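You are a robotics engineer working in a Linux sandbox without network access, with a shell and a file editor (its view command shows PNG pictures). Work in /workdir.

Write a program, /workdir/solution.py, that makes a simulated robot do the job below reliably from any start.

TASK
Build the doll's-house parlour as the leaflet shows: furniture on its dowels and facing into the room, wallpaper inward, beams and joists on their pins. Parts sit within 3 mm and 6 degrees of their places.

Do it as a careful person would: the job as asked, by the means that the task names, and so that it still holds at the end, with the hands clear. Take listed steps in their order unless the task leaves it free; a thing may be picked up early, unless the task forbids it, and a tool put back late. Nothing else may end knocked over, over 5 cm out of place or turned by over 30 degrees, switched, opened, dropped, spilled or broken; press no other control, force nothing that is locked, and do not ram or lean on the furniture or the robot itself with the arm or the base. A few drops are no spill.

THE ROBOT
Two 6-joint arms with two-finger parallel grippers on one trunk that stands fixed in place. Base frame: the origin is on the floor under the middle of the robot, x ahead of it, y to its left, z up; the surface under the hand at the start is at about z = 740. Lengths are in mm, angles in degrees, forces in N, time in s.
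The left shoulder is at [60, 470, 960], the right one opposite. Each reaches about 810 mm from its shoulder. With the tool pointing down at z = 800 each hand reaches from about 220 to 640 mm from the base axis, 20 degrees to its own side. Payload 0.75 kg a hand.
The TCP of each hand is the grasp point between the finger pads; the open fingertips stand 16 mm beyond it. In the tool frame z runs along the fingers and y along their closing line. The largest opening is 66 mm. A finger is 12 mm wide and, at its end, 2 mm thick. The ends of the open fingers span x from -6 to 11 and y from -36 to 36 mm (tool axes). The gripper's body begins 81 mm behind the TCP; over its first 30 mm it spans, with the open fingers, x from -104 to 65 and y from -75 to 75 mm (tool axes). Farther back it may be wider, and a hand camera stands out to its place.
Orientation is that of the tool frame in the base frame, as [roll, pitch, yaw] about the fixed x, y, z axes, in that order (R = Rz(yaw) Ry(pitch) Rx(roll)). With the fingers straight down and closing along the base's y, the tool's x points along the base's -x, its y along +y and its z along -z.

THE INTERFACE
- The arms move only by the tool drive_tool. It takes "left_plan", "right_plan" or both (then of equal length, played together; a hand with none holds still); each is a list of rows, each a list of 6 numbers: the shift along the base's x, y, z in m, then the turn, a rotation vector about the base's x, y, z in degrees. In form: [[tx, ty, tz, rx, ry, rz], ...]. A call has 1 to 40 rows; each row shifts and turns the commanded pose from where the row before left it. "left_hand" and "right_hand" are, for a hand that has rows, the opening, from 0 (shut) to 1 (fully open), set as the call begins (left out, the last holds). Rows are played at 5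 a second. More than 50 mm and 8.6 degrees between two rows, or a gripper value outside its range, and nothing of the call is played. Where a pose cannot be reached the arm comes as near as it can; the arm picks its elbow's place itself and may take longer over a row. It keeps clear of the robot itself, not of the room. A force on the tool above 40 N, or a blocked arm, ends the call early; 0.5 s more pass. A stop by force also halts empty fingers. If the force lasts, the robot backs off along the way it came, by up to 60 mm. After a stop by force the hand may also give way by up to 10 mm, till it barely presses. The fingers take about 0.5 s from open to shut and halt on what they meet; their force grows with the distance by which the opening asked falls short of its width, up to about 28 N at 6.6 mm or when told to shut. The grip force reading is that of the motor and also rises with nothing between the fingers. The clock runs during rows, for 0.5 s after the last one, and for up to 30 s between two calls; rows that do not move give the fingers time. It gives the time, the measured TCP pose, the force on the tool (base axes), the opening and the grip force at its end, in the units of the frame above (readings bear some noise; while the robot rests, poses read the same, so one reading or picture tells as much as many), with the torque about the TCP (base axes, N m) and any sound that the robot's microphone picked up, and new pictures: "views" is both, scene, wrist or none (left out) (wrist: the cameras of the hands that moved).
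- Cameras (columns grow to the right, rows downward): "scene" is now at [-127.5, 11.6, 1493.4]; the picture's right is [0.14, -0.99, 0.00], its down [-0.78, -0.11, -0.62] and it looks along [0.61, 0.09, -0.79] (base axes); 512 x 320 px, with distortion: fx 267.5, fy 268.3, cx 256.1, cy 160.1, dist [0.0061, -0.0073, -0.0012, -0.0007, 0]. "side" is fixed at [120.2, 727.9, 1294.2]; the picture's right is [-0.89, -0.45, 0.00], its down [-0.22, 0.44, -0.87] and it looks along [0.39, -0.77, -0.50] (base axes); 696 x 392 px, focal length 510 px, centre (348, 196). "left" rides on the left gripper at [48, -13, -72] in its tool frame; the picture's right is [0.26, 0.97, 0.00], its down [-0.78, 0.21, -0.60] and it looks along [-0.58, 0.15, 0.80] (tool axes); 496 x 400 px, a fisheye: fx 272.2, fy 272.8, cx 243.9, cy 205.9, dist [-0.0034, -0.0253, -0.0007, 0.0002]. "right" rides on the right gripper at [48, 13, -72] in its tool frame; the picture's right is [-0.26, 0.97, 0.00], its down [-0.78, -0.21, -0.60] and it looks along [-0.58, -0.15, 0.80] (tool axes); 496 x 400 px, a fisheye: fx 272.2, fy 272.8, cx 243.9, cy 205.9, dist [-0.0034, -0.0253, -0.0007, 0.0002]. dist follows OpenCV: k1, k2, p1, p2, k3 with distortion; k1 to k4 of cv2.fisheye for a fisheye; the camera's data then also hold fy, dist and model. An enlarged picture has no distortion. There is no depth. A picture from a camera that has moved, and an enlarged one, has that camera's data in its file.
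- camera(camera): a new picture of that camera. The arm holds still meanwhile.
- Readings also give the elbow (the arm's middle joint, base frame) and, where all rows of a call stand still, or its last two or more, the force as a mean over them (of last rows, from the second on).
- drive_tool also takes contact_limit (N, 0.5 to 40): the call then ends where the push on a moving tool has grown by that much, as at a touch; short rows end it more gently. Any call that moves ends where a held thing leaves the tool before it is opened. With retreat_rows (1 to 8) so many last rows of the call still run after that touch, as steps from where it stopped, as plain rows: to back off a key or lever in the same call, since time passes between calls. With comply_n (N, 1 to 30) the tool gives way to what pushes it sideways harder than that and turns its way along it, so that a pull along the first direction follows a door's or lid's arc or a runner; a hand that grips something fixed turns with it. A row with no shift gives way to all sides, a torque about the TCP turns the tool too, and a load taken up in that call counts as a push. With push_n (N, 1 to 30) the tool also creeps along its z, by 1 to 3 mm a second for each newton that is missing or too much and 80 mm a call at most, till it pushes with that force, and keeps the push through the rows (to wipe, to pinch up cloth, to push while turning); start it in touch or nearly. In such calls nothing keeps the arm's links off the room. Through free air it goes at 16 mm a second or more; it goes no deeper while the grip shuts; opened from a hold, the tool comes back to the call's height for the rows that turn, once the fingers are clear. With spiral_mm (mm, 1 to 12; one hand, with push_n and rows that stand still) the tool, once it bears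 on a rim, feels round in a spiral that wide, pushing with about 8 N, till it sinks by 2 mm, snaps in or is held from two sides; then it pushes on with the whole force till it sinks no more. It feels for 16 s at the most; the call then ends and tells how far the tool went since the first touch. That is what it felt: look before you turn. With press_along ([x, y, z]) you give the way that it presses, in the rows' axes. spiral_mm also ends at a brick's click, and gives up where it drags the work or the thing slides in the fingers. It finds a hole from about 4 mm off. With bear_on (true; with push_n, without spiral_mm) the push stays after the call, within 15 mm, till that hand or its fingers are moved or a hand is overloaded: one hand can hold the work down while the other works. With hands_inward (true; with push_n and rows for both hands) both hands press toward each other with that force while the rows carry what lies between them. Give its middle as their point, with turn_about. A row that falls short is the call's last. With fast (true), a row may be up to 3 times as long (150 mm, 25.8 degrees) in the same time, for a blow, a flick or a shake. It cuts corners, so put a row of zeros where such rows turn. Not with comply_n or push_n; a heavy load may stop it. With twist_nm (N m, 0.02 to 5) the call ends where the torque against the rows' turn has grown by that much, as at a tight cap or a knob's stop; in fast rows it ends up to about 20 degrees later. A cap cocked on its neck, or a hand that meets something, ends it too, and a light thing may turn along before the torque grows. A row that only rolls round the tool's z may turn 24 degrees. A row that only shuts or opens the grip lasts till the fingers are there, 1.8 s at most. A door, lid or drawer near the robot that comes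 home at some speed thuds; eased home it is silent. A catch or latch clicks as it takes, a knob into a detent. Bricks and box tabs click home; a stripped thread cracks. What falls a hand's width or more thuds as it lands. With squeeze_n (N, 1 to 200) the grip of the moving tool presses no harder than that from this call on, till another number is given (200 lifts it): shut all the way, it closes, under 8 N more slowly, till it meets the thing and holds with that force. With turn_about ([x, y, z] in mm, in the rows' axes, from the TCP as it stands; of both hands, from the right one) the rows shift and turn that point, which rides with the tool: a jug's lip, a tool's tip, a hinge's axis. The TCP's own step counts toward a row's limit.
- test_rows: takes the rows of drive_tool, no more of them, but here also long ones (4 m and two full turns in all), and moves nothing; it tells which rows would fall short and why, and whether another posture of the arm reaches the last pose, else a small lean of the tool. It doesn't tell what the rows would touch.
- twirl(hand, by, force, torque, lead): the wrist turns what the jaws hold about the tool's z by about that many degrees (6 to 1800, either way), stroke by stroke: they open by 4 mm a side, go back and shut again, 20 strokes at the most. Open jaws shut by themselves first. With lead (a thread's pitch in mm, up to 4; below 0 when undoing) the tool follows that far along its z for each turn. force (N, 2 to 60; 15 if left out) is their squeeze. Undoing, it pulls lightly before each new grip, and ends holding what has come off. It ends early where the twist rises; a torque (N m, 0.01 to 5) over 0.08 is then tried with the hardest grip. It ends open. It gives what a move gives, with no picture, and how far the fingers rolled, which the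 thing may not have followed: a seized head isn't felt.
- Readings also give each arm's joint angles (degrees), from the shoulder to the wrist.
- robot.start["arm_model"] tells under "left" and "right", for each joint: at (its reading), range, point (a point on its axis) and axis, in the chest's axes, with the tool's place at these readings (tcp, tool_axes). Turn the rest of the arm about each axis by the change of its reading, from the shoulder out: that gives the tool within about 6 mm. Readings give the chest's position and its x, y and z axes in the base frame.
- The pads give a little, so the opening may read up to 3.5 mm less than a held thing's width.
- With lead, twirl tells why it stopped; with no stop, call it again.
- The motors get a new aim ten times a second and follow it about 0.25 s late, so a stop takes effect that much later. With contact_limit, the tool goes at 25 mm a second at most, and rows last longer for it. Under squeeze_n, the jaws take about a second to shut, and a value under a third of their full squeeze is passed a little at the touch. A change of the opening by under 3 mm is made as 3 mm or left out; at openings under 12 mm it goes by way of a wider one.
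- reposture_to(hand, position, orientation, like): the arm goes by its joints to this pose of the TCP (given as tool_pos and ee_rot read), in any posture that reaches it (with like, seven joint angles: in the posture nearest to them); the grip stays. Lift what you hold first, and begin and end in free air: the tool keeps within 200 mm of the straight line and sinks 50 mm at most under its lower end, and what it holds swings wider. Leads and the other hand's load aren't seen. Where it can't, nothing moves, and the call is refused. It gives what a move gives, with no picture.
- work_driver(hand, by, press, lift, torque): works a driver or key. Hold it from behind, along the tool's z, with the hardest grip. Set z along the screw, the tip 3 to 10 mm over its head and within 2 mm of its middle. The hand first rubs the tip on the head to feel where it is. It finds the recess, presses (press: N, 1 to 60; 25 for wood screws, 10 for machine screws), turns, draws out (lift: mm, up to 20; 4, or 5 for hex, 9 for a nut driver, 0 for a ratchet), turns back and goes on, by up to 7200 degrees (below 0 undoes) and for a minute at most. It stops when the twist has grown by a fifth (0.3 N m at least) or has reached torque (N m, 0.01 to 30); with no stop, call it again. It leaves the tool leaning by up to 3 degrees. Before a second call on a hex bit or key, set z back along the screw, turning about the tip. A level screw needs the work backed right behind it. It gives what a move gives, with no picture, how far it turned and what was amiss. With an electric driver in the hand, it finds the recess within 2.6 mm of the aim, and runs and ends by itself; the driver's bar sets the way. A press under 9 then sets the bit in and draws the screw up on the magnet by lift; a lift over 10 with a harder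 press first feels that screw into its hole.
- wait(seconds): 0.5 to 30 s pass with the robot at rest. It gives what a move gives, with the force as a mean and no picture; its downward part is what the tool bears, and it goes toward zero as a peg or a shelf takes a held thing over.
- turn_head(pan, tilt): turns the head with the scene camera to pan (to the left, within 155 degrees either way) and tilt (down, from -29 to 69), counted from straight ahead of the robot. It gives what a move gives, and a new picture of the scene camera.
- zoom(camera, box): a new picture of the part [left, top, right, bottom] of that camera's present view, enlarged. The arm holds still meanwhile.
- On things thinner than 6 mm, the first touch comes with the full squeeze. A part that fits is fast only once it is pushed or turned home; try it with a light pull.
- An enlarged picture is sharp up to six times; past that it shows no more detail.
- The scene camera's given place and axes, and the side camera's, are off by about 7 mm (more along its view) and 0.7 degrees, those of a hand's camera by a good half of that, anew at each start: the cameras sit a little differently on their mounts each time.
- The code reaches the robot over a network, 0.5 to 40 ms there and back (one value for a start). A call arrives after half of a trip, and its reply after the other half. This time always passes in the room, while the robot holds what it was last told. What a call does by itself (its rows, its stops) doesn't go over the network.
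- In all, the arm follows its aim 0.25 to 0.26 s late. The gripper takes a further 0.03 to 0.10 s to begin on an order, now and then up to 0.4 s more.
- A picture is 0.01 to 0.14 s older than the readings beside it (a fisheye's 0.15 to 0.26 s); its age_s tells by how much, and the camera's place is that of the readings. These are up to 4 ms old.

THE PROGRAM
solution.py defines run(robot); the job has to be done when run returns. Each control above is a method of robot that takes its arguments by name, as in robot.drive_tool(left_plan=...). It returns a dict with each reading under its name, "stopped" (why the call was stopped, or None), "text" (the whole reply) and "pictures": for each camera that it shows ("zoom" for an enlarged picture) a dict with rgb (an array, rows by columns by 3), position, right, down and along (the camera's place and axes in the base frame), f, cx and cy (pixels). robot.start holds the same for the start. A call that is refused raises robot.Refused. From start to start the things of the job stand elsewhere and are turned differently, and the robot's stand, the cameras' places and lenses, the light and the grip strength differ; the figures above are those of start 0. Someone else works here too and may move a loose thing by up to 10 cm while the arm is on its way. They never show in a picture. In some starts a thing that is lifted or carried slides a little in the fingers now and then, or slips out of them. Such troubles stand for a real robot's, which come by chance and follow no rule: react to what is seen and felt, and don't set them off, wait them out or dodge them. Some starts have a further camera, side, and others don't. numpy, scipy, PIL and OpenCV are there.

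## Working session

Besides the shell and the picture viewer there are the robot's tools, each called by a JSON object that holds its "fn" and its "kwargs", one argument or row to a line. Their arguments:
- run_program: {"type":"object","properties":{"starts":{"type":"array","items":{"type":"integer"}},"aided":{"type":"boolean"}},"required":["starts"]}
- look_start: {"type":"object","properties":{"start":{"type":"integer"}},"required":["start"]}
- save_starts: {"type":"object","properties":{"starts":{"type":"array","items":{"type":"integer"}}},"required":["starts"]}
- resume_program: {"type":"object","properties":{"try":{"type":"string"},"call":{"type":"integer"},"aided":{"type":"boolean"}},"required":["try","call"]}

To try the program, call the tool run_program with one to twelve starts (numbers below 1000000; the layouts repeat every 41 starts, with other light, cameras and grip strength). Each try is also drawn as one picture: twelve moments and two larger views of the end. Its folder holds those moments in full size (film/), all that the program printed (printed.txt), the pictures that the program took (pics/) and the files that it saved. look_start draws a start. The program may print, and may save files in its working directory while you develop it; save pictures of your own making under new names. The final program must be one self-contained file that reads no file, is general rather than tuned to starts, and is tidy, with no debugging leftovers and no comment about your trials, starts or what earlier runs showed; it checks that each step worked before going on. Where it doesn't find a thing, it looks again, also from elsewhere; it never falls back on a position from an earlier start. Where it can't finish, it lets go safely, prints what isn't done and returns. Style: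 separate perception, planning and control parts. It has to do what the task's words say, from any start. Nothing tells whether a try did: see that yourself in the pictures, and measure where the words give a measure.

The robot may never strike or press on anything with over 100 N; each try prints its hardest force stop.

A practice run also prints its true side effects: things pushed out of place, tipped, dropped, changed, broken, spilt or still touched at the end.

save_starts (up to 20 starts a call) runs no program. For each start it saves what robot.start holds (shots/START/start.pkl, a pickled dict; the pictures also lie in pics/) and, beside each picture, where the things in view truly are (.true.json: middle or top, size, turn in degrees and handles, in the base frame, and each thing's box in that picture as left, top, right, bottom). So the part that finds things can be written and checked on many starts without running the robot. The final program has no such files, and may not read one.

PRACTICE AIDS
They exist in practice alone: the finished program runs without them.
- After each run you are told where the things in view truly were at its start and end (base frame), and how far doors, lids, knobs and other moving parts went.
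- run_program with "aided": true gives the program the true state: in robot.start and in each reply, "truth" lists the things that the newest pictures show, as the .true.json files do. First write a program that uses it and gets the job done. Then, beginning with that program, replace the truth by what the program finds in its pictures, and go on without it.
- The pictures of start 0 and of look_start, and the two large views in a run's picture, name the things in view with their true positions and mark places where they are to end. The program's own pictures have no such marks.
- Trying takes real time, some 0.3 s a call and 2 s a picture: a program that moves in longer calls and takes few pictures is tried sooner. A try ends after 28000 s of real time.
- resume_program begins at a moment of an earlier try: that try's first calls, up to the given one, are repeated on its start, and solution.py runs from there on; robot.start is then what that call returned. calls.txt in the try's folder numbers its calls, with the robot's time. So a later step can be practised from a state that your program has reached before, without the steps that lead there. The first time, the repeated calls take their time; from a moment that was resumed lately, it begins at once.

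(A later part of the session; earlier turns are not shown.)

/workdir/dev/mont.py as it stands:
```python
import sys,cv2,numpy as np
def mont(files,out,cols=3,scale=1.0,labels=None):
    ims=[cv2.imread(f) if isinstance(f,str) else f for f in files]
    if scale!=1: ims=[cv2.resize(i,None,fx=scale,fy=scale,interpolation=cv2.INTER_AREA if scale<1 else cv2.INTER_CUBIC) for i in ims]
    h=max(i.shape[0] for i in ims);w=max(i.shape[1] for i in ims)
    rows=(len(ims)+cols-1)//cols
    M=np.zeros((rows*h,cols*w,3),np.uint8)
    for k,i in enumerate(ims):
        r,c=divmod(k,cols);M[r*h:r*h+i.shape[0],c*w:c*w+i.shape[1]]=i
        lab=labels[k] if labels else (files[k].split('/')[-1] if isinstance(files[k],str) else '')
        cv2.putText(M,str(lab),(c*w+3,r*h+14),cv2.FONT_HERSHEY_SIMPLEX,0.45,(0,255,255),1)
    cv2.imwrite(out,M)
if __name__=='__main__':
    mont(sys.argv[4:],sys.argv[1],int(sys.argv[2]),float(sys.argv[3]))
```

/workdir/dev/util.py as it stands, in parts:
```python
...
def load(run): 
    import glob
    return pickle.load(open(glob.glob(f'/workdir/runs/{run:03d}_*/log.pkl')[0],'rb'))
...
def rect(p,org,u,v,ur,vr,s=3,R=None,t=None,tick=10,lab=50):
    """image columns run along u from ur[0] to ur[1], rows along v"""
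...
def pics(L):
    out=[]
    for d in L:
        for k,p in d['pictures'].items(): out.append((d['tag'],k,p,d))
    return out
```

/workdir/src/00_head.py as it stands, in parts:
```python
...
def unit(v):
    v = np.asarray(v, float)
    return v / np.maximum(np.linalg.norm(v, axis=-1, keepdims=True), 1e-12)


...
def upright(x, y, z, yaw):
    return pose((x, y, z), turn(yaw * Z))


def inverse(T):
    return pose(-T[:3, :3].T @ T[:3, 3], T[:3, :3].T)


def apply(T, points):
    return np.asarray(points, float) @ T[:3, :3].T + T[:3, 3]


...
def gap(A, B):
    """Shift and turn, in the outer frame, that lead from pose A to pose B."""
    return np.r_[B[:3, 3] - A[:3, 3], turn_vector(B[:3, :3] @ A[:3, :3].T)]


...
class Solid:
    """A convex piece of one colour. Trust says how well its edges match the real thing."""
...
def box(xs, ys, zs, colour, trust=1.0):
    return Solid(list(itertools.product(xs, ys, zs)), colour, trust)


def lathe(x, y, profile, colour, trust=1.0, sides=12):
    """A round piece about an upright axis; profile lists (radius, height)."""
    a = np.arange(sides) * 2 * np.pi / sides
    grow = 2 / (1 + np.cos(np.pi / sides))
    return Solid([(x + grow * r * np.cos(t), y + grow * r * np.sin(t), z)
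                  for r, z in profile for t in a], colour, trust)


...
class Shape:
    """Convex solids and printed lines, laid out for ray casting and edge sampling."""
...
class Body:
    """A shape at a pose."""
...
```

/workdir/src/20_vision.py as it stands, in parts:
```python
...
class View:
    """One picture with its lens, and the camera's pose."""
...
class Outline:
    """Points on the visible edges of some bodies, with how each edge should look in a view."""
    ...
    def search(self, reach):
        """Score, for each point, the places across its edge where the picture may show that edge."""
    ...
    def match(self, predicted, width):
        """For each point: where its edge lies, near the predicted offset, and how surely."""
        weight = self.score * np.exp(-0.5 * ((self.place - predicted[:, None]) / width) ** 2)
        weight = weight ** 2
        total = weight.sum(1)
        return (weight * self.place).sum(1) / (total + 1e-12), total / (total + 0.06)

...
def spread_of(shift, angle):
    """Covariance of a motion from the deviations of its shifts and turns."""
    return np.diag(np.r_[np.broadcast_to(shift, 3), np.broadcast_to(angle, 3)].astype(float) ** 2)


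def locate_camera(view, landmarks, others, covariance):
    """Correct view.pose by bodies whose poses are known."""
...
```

View /workdir/v/m.png

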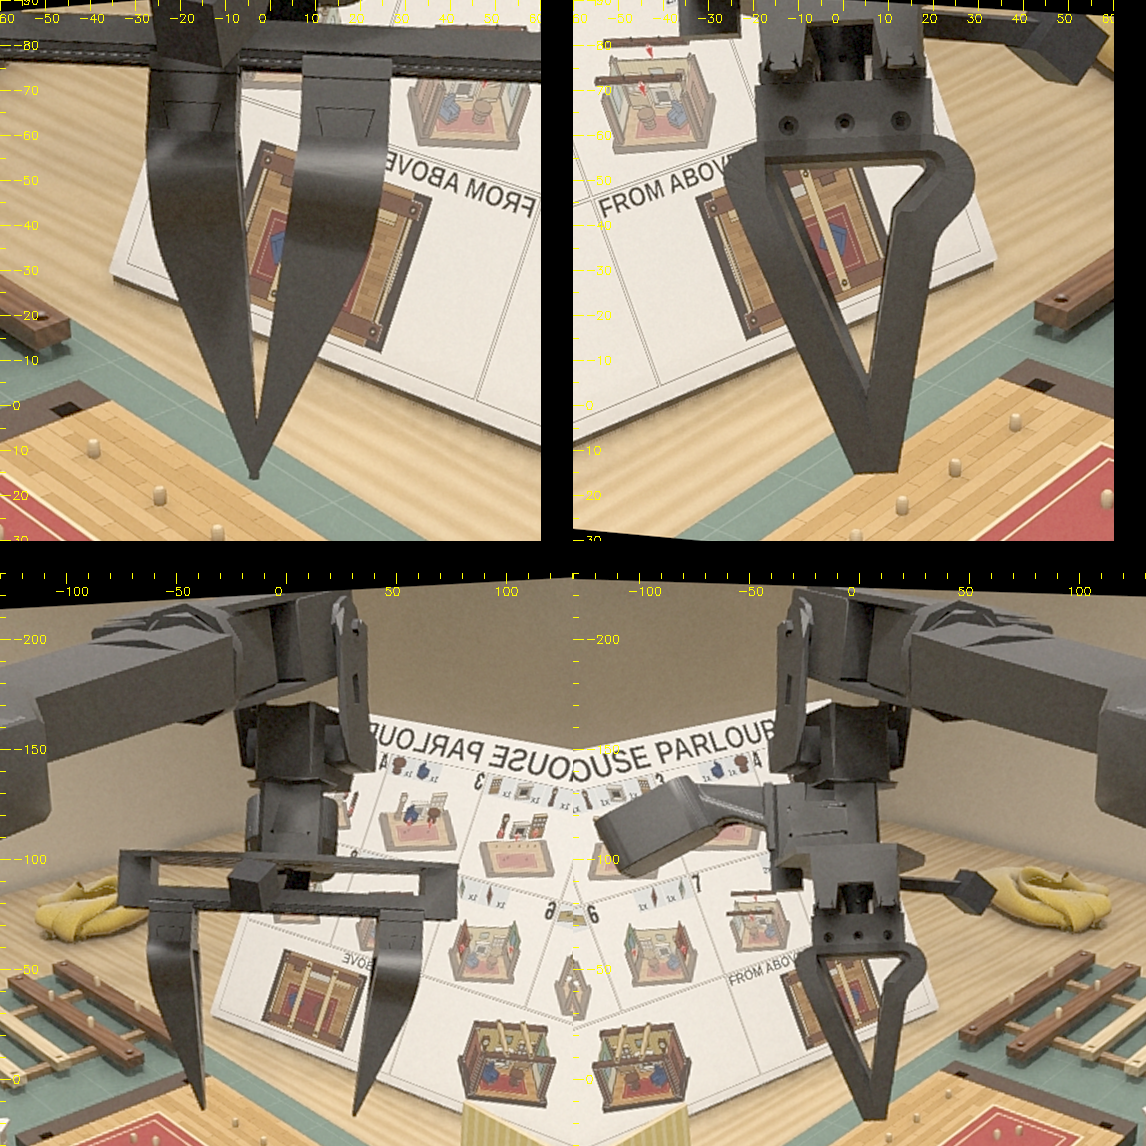

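```bash
cd /workdir; cat > dev/pm.py <<'E'
"""parametric model for measuring"""
import sys,json,os
sys.path.insert(0,'/workdir/dev')
exec(open('/workdir/src/00_head.py').read()); exec(open('/workdir/src/20_vision.py').read())
from util import load,pics,rect
from mont import mont
MAT,BENCH,PINE,OAK,DARK,RUG,CREAM,BLACK=(98,128,108),(205,165,110),(190,140,88),(200,145,75),(68,54,50),(165,52,52),(225,195,135),(20,18,17)
DOWEL,WALNUT,PALE,STONE,BLUE,DRESS=(205,170,115),(92,56,38),(230,195,135),(205,200,190),(62,78,135),(195,150,90)
P=dict(H=18,fx=83,fy=118,wy=94.5,sk=5.3,mx0=-190,mx1=130,my=400,gx=-30,gs=50,gy=0,
 rx0=-60,rx1=20,ry0=-75.5,ry1=68.5,rb=1.8,ri=9.5,
 fw=8,fh=8,fg=0.5,ffy=60,fsx=50,
 d0x=52,d0y=74.6,d1x=52,d1y=48,d2x=52,d2y=18,d3x=52,d3y=-18,d4x=52.5,d4y=-64,d5x=-18,d5y=33,d6x=-9.5,d6y=-34.5,d7x=-19.5,d7y=-49,dr=2.5,dh=8,dt=2,dr1=1.6,
 prx=-145,pry=272,prw=13,prl=98,prh=15,
 bry=-275,brs=55,brx0=-45,brx1=115,brw=4,brh=8,
 w0=-49,w1=25,w2=94,wry=272,wg=3,ww=8,wl=50,wh=4,wb0=40,wb1=48,wbh=14,wbw=7,
 fx0=0,fx1=10.5,fy0=-0.8,fy1=1,gx0=-19,gx1=19,gy0=3.3,gy1=21)
if os.path.exists('/workdir/dev/P.json'): P.update(json.load(open('/workdir/dev/P.json')))
def saveP(): json.dump({k:round(float(v),3) for k,v in P.items()},open('/workdir/dev/P.json','w'))
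def pm(a): return (-a,a)
def m_mat(p):
    lines=[[(x,-p['my'],0),(x,p['my'],0)] for x in p['gx']+p['gs']*np.arange(-3,4)]+[[(p['mx0'],y,0),(p['mx1'],y,0)] for y in p['gy']+p['gs']*np.arange(-7,8)]
    return Shape([box((p['mx0'],p['mx1']),pm(p['my']),(-0.05,0),MAT),box((p['mx0']+.01,p['mx1']-.01),pm(p['my']-.01),(-10,-0.02),(150,95,50)),
       box((-215,420),pm(560),(-40,-10),BENCH,1e-9)],lines)
def m_floor(p):
    H=p['H'];s=[box(pm(p['fx']),pm(p['fy']),(0,H),DARK),box(pm(p['fx']+.01),pm(p['wy']),(H-.01,H+.02),OAK),
     box((p['rx0'],p['rx1']),(p['ry0'],p['ry1']),(H,H+.04),CREAM,0.3),box((p['rx0']+p['rb'],p['rx1']-p['rb']),(p['ry0']+p['rb'],p['ry1']-p['rb']),(H,H+.06),RUG)]
    for x in pm(65):
        for y in pm(100): s.append(box(x+np.array(pm(p['sk'])),y+np.array(pm(p['sk'])),(H,H+.03),BLACK,0.5))
    for k in range(8): s.append(lathe(p[f'd{k}x'],p[f'd{k}y'],[(p['dr'],H),(p['dr'],H+p['dh']-p['dt']),(p['dr1'],H+p['dh'])],DOWEL,0.5))
    g=p['fg']
    for sg in(-1,1):
        s.append(box(sg*(p['fx']+g+np.array([0,p['fw']])),pm(p['ffy']),(0,p['fh']),PINE))
        s.append(box(pm(p['fsx']),sg*(p['fy']+g+np.array([0,p['fw']])),(0,p['fh']),PINE))
    i=p['ri'];c=[(p['rx0']+i,p['ry0']+i,H+.06),(p['rx1']-i,p['ry0']+i,H+.06),(p['rx1']-i,p['ry1']-i,H+.06),(p['rx0']+i,p['ry1']-i,H+.06)]
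    return Shape(s,[[c[k],c[k-1]] for k in range(4)])
def m_prack(p):
    return Shape([box(p['prx']+np.array(pm(p['prw'])),p['pry']+np.array(pm(p['prl'])),(0,p['prh']),PINE)])
def m_brack(p):
    return Shape([box((p['brx0'],p['brx1']),p['bry']+s*p['brs']+np.array(pm(p['brw'])),(0,p['brh']),PINE) for s in(-1,1)])
def m_wrack(p):
    s=[]
    for k in range(3):
        for a in(-1,1):
            s.append(box(p[f'w{k}']+a*(p['wg']+np.array([0,p['ww']])),p['wry']+np.array(pm(p['wl'])),(0,p['wh']),PINE))
            for b in(-1,1): s.append(box(p[f'w{k}']+a*(p['wg']+np.array([0,p['wbw']])),p['wry']+b*np.array([p['wb0'],p['wb1']]),(p['wh'],p['wbh']),PINE))
    return Shape(s)
def sec(z,x0,x1,y0,y1): return [(x,y,z) for x in(x0,x1) for y in(y0,y1)]
def m_finger(p,side,trust=1,m=0):
    a=sec(16+m,p['fx0']-m,p['fx1']+m,p['fy0']-m,p['fy1']+m);b=sec(-34,p['gx0']-m,p['gx1']+m,p['gy0']-m,p['gy1']+m)
    c=sec(-34.01,p['gx0']-1-m,p['gx1']+2+m,p['gy0']-.5-m,p['gy1']+1.5+m)+sec(-46,-27-m,30+m,4-m,27+m)+sec(-56,-27-m,30+m,4.5-m,27+m)+sec(-62,-22,24,4.5-m,27)+sec(-78,-20,20,5-m,28)
    f=np.array([1,side,1])
    return Shape([Solid(np.array(a+b)*f,(30,27,25),trust),Solid(np.array(c)*f,(30,27,25),0)])
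def toolpose(d,h): return pose(d[h+'_tool_pos'],Rotation.from_euler('xyz',d[h+'_ee_rot'],degrees=True).as_matrix())
def draw(view,outs,scale=2,fit=None):
    im=cv2.resize(view.rgb[...,::-1].clip(0,255).astype(np.uint8),None,fx=scale,fy=scale,interpolation=cv2.INTER_CUBIC)
    for o in outs:
        if not len(o): continue
        o.search(4);pl,su=o.match(np.zeros(len(o)),0.8)
        for q,s in zip(o.pixels,su):
            cv2.circle(im,tuple(np.rint(((q+.5)*scale-.5)*4).astype(int)),3,(0,255,0) if s>0.5 else (0,0,255),-1,cv2.LINE_AA,2)
    return im
class Attached(Body):
    def __init__(s,name,shape,view,rel): s.name,s.shape,s.view,s.rel=name,shape,view,rel
    @property
    def pose(s): return s.view.pose@s.rel
E
cat > dev/f1.py <<'E'
from pm import *
import time
O=pose((560,20,750))
st=[Body('mat',m_mat(P)),Body('floor',m_floor(P)),Body('pr',m_prack(P)),Body('br',m_brack(P)),Body('wr',m_wrack(P))]
F={s:m_finger(P,s,0,3) for s in(-1,1)}
out=[]
for i,(t,k,p,d) in enumerate(pics(load(6))):
    if i not in(1,7,15,17,19,21,23,29,33,35,37,39): continue
    v=View(p);v.pose=inverse(O)@v.pose;oth=[]
    if k in('left','right'):
        rel=inverse(v.read_pose)@toolpose(d,k)
        oth=[Attached('f',F[s],v,rel@pose((0,s*d[k+'_opening']/2,0))) for s in(-1,1)]
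    t0=time.time();p0=v.pose.copy()
    f=locate_camera(v,st,oth,spread_of(7,2.5 if oth else 0.7))
    print(i,t,gap(p0,v.pose),round(f.share,2),round(f.count),round(time.time()-t0,2))
    out.append(draw(v,[Outline(v,st,oth)],1))
mont(out,'/workdir/v/m.png',3)
E
cd dev; python3 f1.py
```

```text
1 scene [-9.95 -0.5   3.39  0.14 -0.32  0.58] 0.79 683 0.33
7 scene [-8.68  2.36  7.14 -0.   -0.09  0.47] 0.54 415 0.11
15 fl0 [ 3.91  2.15  1.56 -1.53  1.07  1.1 ] 0.52 389 0.22
17 fl1 [ 4.24  2.04  1.98 -1.54  1.    1.86] 0.68 538 0.26
19 fl2 [ 5.87  4.64  2.08 -1.02  1.49  1.7 ] 0.73 629 0.34
21 fl3 [ 0.67  0.98  1.05 -2.68  0.69  1.69] 0.64 517 0.34
23 po0 [ 4.19  5.12  1.37 -1.91  0.75  1.1 ] 0.44 334 0.2
29 wa1 [ 3.85  3.83  2.58 -1.78  0.7   1.91] 0.4 288 0.27
33 fr0 [ 1.79 -5.01 -1.07 -0.58  1.83  1.2 ] 0.55 423 0.27
35 be0 [-0.74 -1.16  2.09  0.61  1.76  1.37] 0.49 380 0.19
37 be1 [-0.37 -2.7   0.67  0.24  2.    1.23] 0.44 308 0.21
39 be2 [ 1.   -5.36  0.47  0.87  2.84  0.81] 0.51 441 0.21
```

View /workdir/v/m.png

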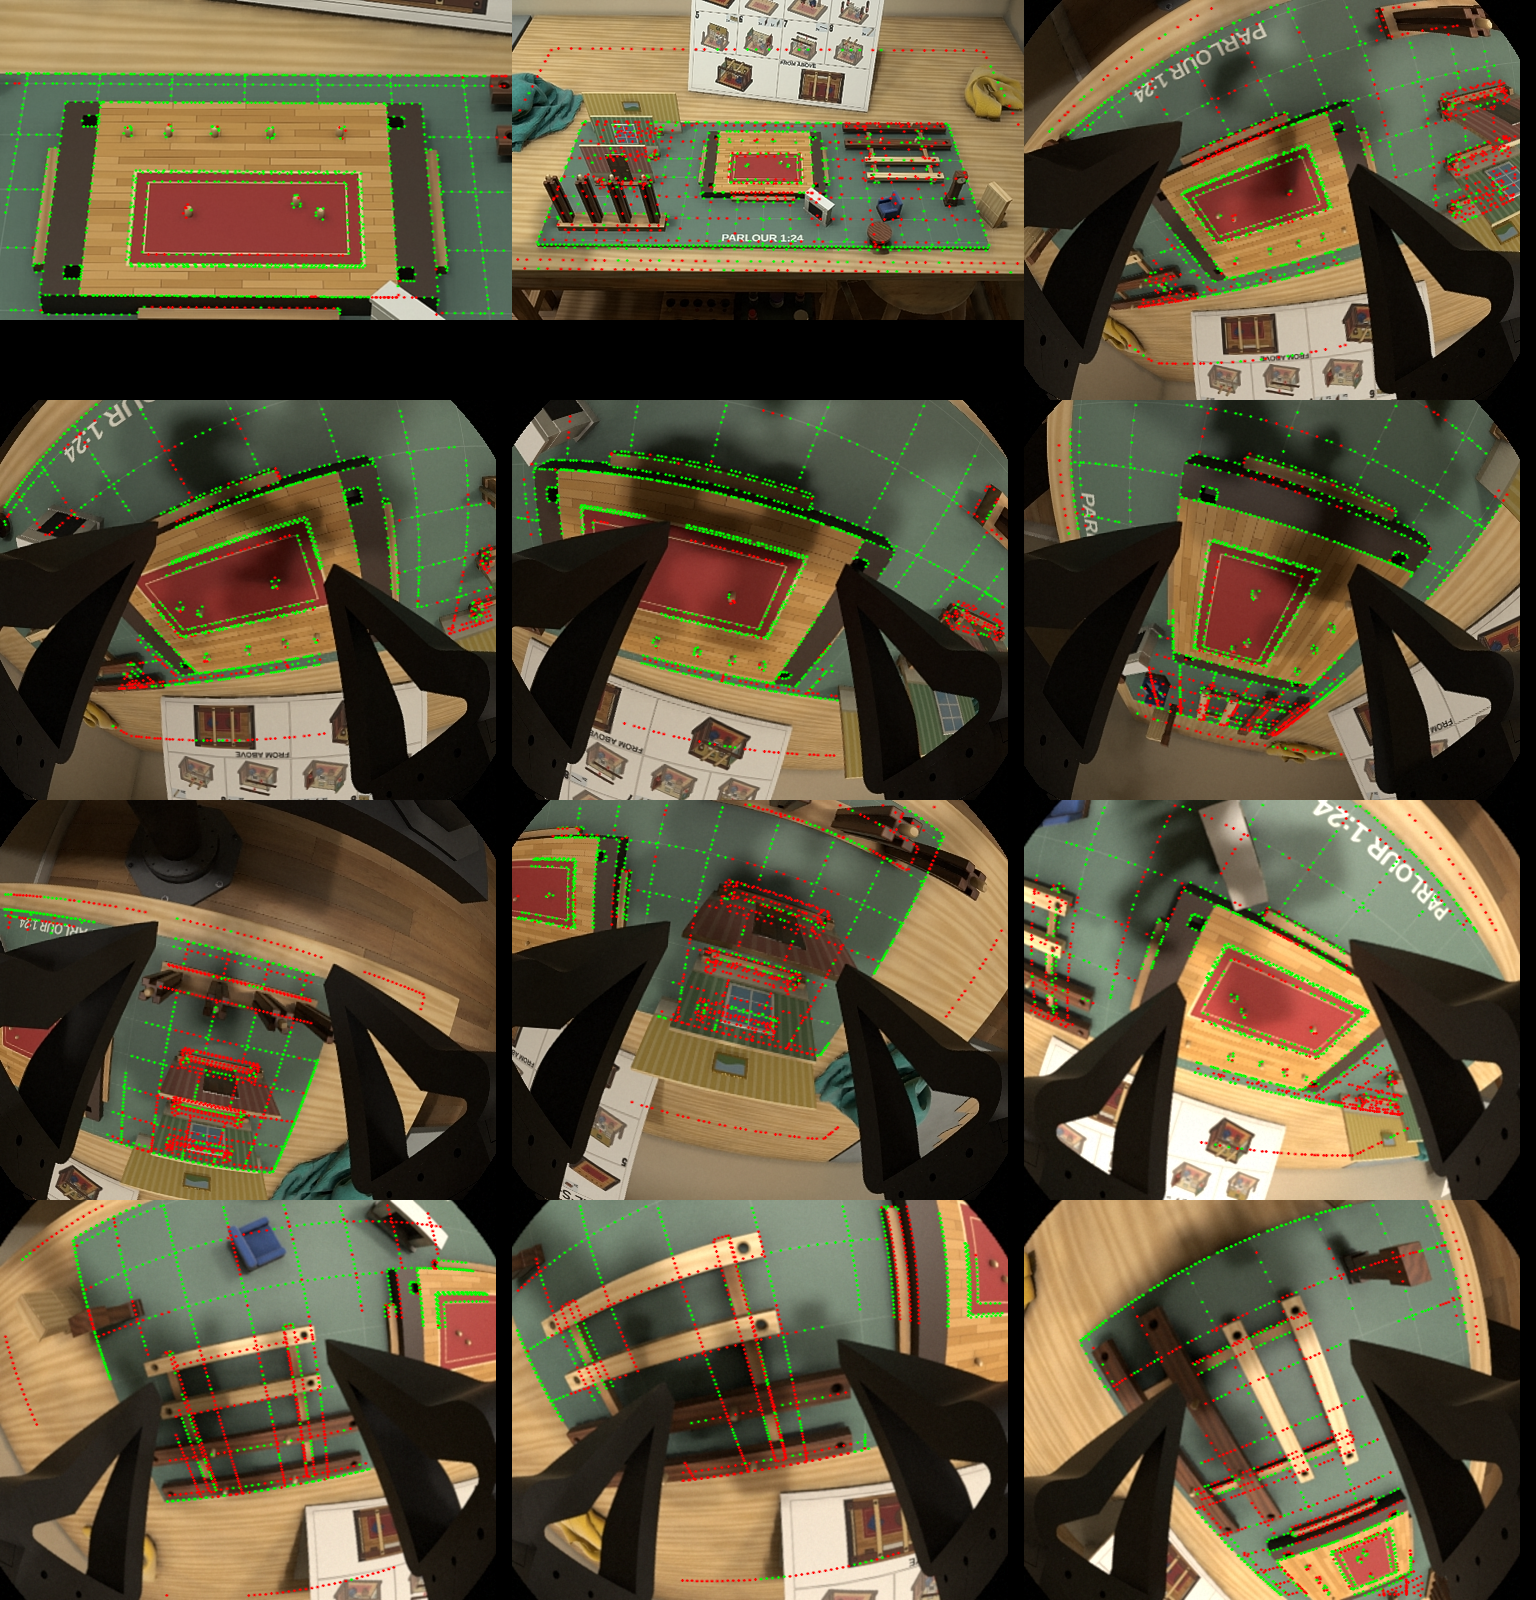

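```bash
cd /workdir/dev; cat >> pm.py <<'E'
O0=pose((560,20,750))
def statics(p): return [Body('mat',m_mat(p)),Body('floor',m_floor(p)),Body('pr',m_prack(p)),Body('br',m_brack(p)),Body('wr',m_wrack(p))]
MASK={s:m_finger(P,s,0,3) for s in(-1,1)}
def loc_run(run,O=O0,extra=(),verbose=False):
    st=statics(P)+list(extra);V=[];last=None;sc={}
    for i,(t,k,p,d) in enumerate(pics(load(run))):
        v=View(p);v.pic=p;v.tag=t;v.d=d;v.pose=inverse(O)@v.pose;v.oth=[];v.idx=(run,i)
        h=k if k in('left','right') else (last.hand if k=='zoom' and t.endswith('z') else None)
        v.hand=h
        if h:
            rel=inverse(v.read_pose)@toolpose(d,h)
            v.oth=[Attached('f',MASK[s],v,rel@pose((0,s*d[h+'_opening']/2,0))) for s in(-1,1)]
        if k=='zoom' and h:
            v.pose=last.pose@inverse(last.read_pose)@v.read_pose;v.fit=locate_camera(v,st,v.oth,spread_of(.15,.05));v.parent=last
        elif h:
            v.fit=locate_camera(v,st,v.oth,spread_of(7,2.5));last=v
        else:
            key=tuple(np.round(p['position']))
            if key in sc: v.pose=sc[key].copy()
            v.fit=locate_camera(v,st,v.oth,spread_of(7,0.7) if key not in sc else spread_of(2,0.1))
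            if v.fit and v.fit.share>0.5: sc[key]=v.pose
        if verbose: print(i,t,gap(inverse(O)@v.read_pose,v.pose),v.fit and round(v.fit.share,2))
        V.append(v)
    return V
def face(v,T,org,u,w,ur,vr,s=5):
    return rect(v.pic,apply(T,org),T[:3,:3]@u,T[:3,:3]@w,ur,vr,s,v.pose[:3,:3],v.pose[:3,3],5,10)
gam=lambda im:(255*(im/255.)**0.6).astype(np.uint8)
E
cat > f2.py <<'E'
from pm import *
V=loc_run(8);W=loc_run(6)
def T(x,y,z,yaw): return upright(x-560,y-20,z-750,yaw)
fi,dr,cl,ta,ch=T(436,-81,750,46),T(442,-399,740,26),T(468,-332,750,-90),T(380,-183,750,-89),T(444,-211,750,-165)
a=(-40,40);b=(90,-5);s=4
out=[face(V[8],fi,[0,9,0],X,Z,a,b,s),face(V[12],fi,[0,-5,0],X,Z,a,b,s),face(V[10],fi,[-25,0,0],Y,Z,a,b,s),
 face(V[30],dr,[0,-2,0],X,Z,a,b,s),face(V[26],dr,[0,9,0],X,Z,a,b,s),face(V[22],dr,[23,0,0],Y,Z,a,b,s),
 face(V[26],cl,[0,-7,0],X,Z,a,b,s),face(V[30],cl,[10,0,0],Y,Z,a,b,s),face(V[14],ch,[0,-16,0],X,Z,a,b,s),face(V[16],ch,[17,0,0],Y,Z,a,b,s),face(V[34],ta,[0,0,0],unit(np.cross(Z,inverse(ta)[:3,:3]@V[34].pose[:3,2])),Z,a,b,s),
 face(W[26],T(415,318,885-10,0),[0,0,0],X,Y,(-20,20),(-20,20),8),face(V[14],ch,[0,0,18],X,Y,(-30,30),(-30,30),5),face(V[10],fi,[0,0,52],X,Y,(-35,35),(-30,30),4.5),face(V[28],dr,[0,0,79],X,Y,(-35,35),(-30,30),4.5)]
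mont([gam(o) for o in out],'/workdir/v/m.png',5)
out=[face(W[30],T(513,292,750,-90),[0,-3,0],X,Z,(-70,70),(115,-5),3),face(W[32],T(587,292,750,-90),[0,-3,0],X,Z,(-70,70),(115,-5),3),face(W[31],T(656,292,750,-90),[0,-3,0],X,Z,(-100,100),(115,-5),2.5),
 face(W[28],T(513,292,750,0),[0,0,14],X,Y,(-25,100),(-70,70),3),face(W[35],T(590,-255,750,0),[0,0,17],X,Y,(-90,100),(-120,120),1.8),face(W[23],T(415,292,750,0),[0,0,15],Y,X,(-110,110),(-40,40),2.2)]
mont([gam(o) for o in out],'/workdir/v/m2.png',3)
E
python3 f2.py
```

```text
(no output)
```

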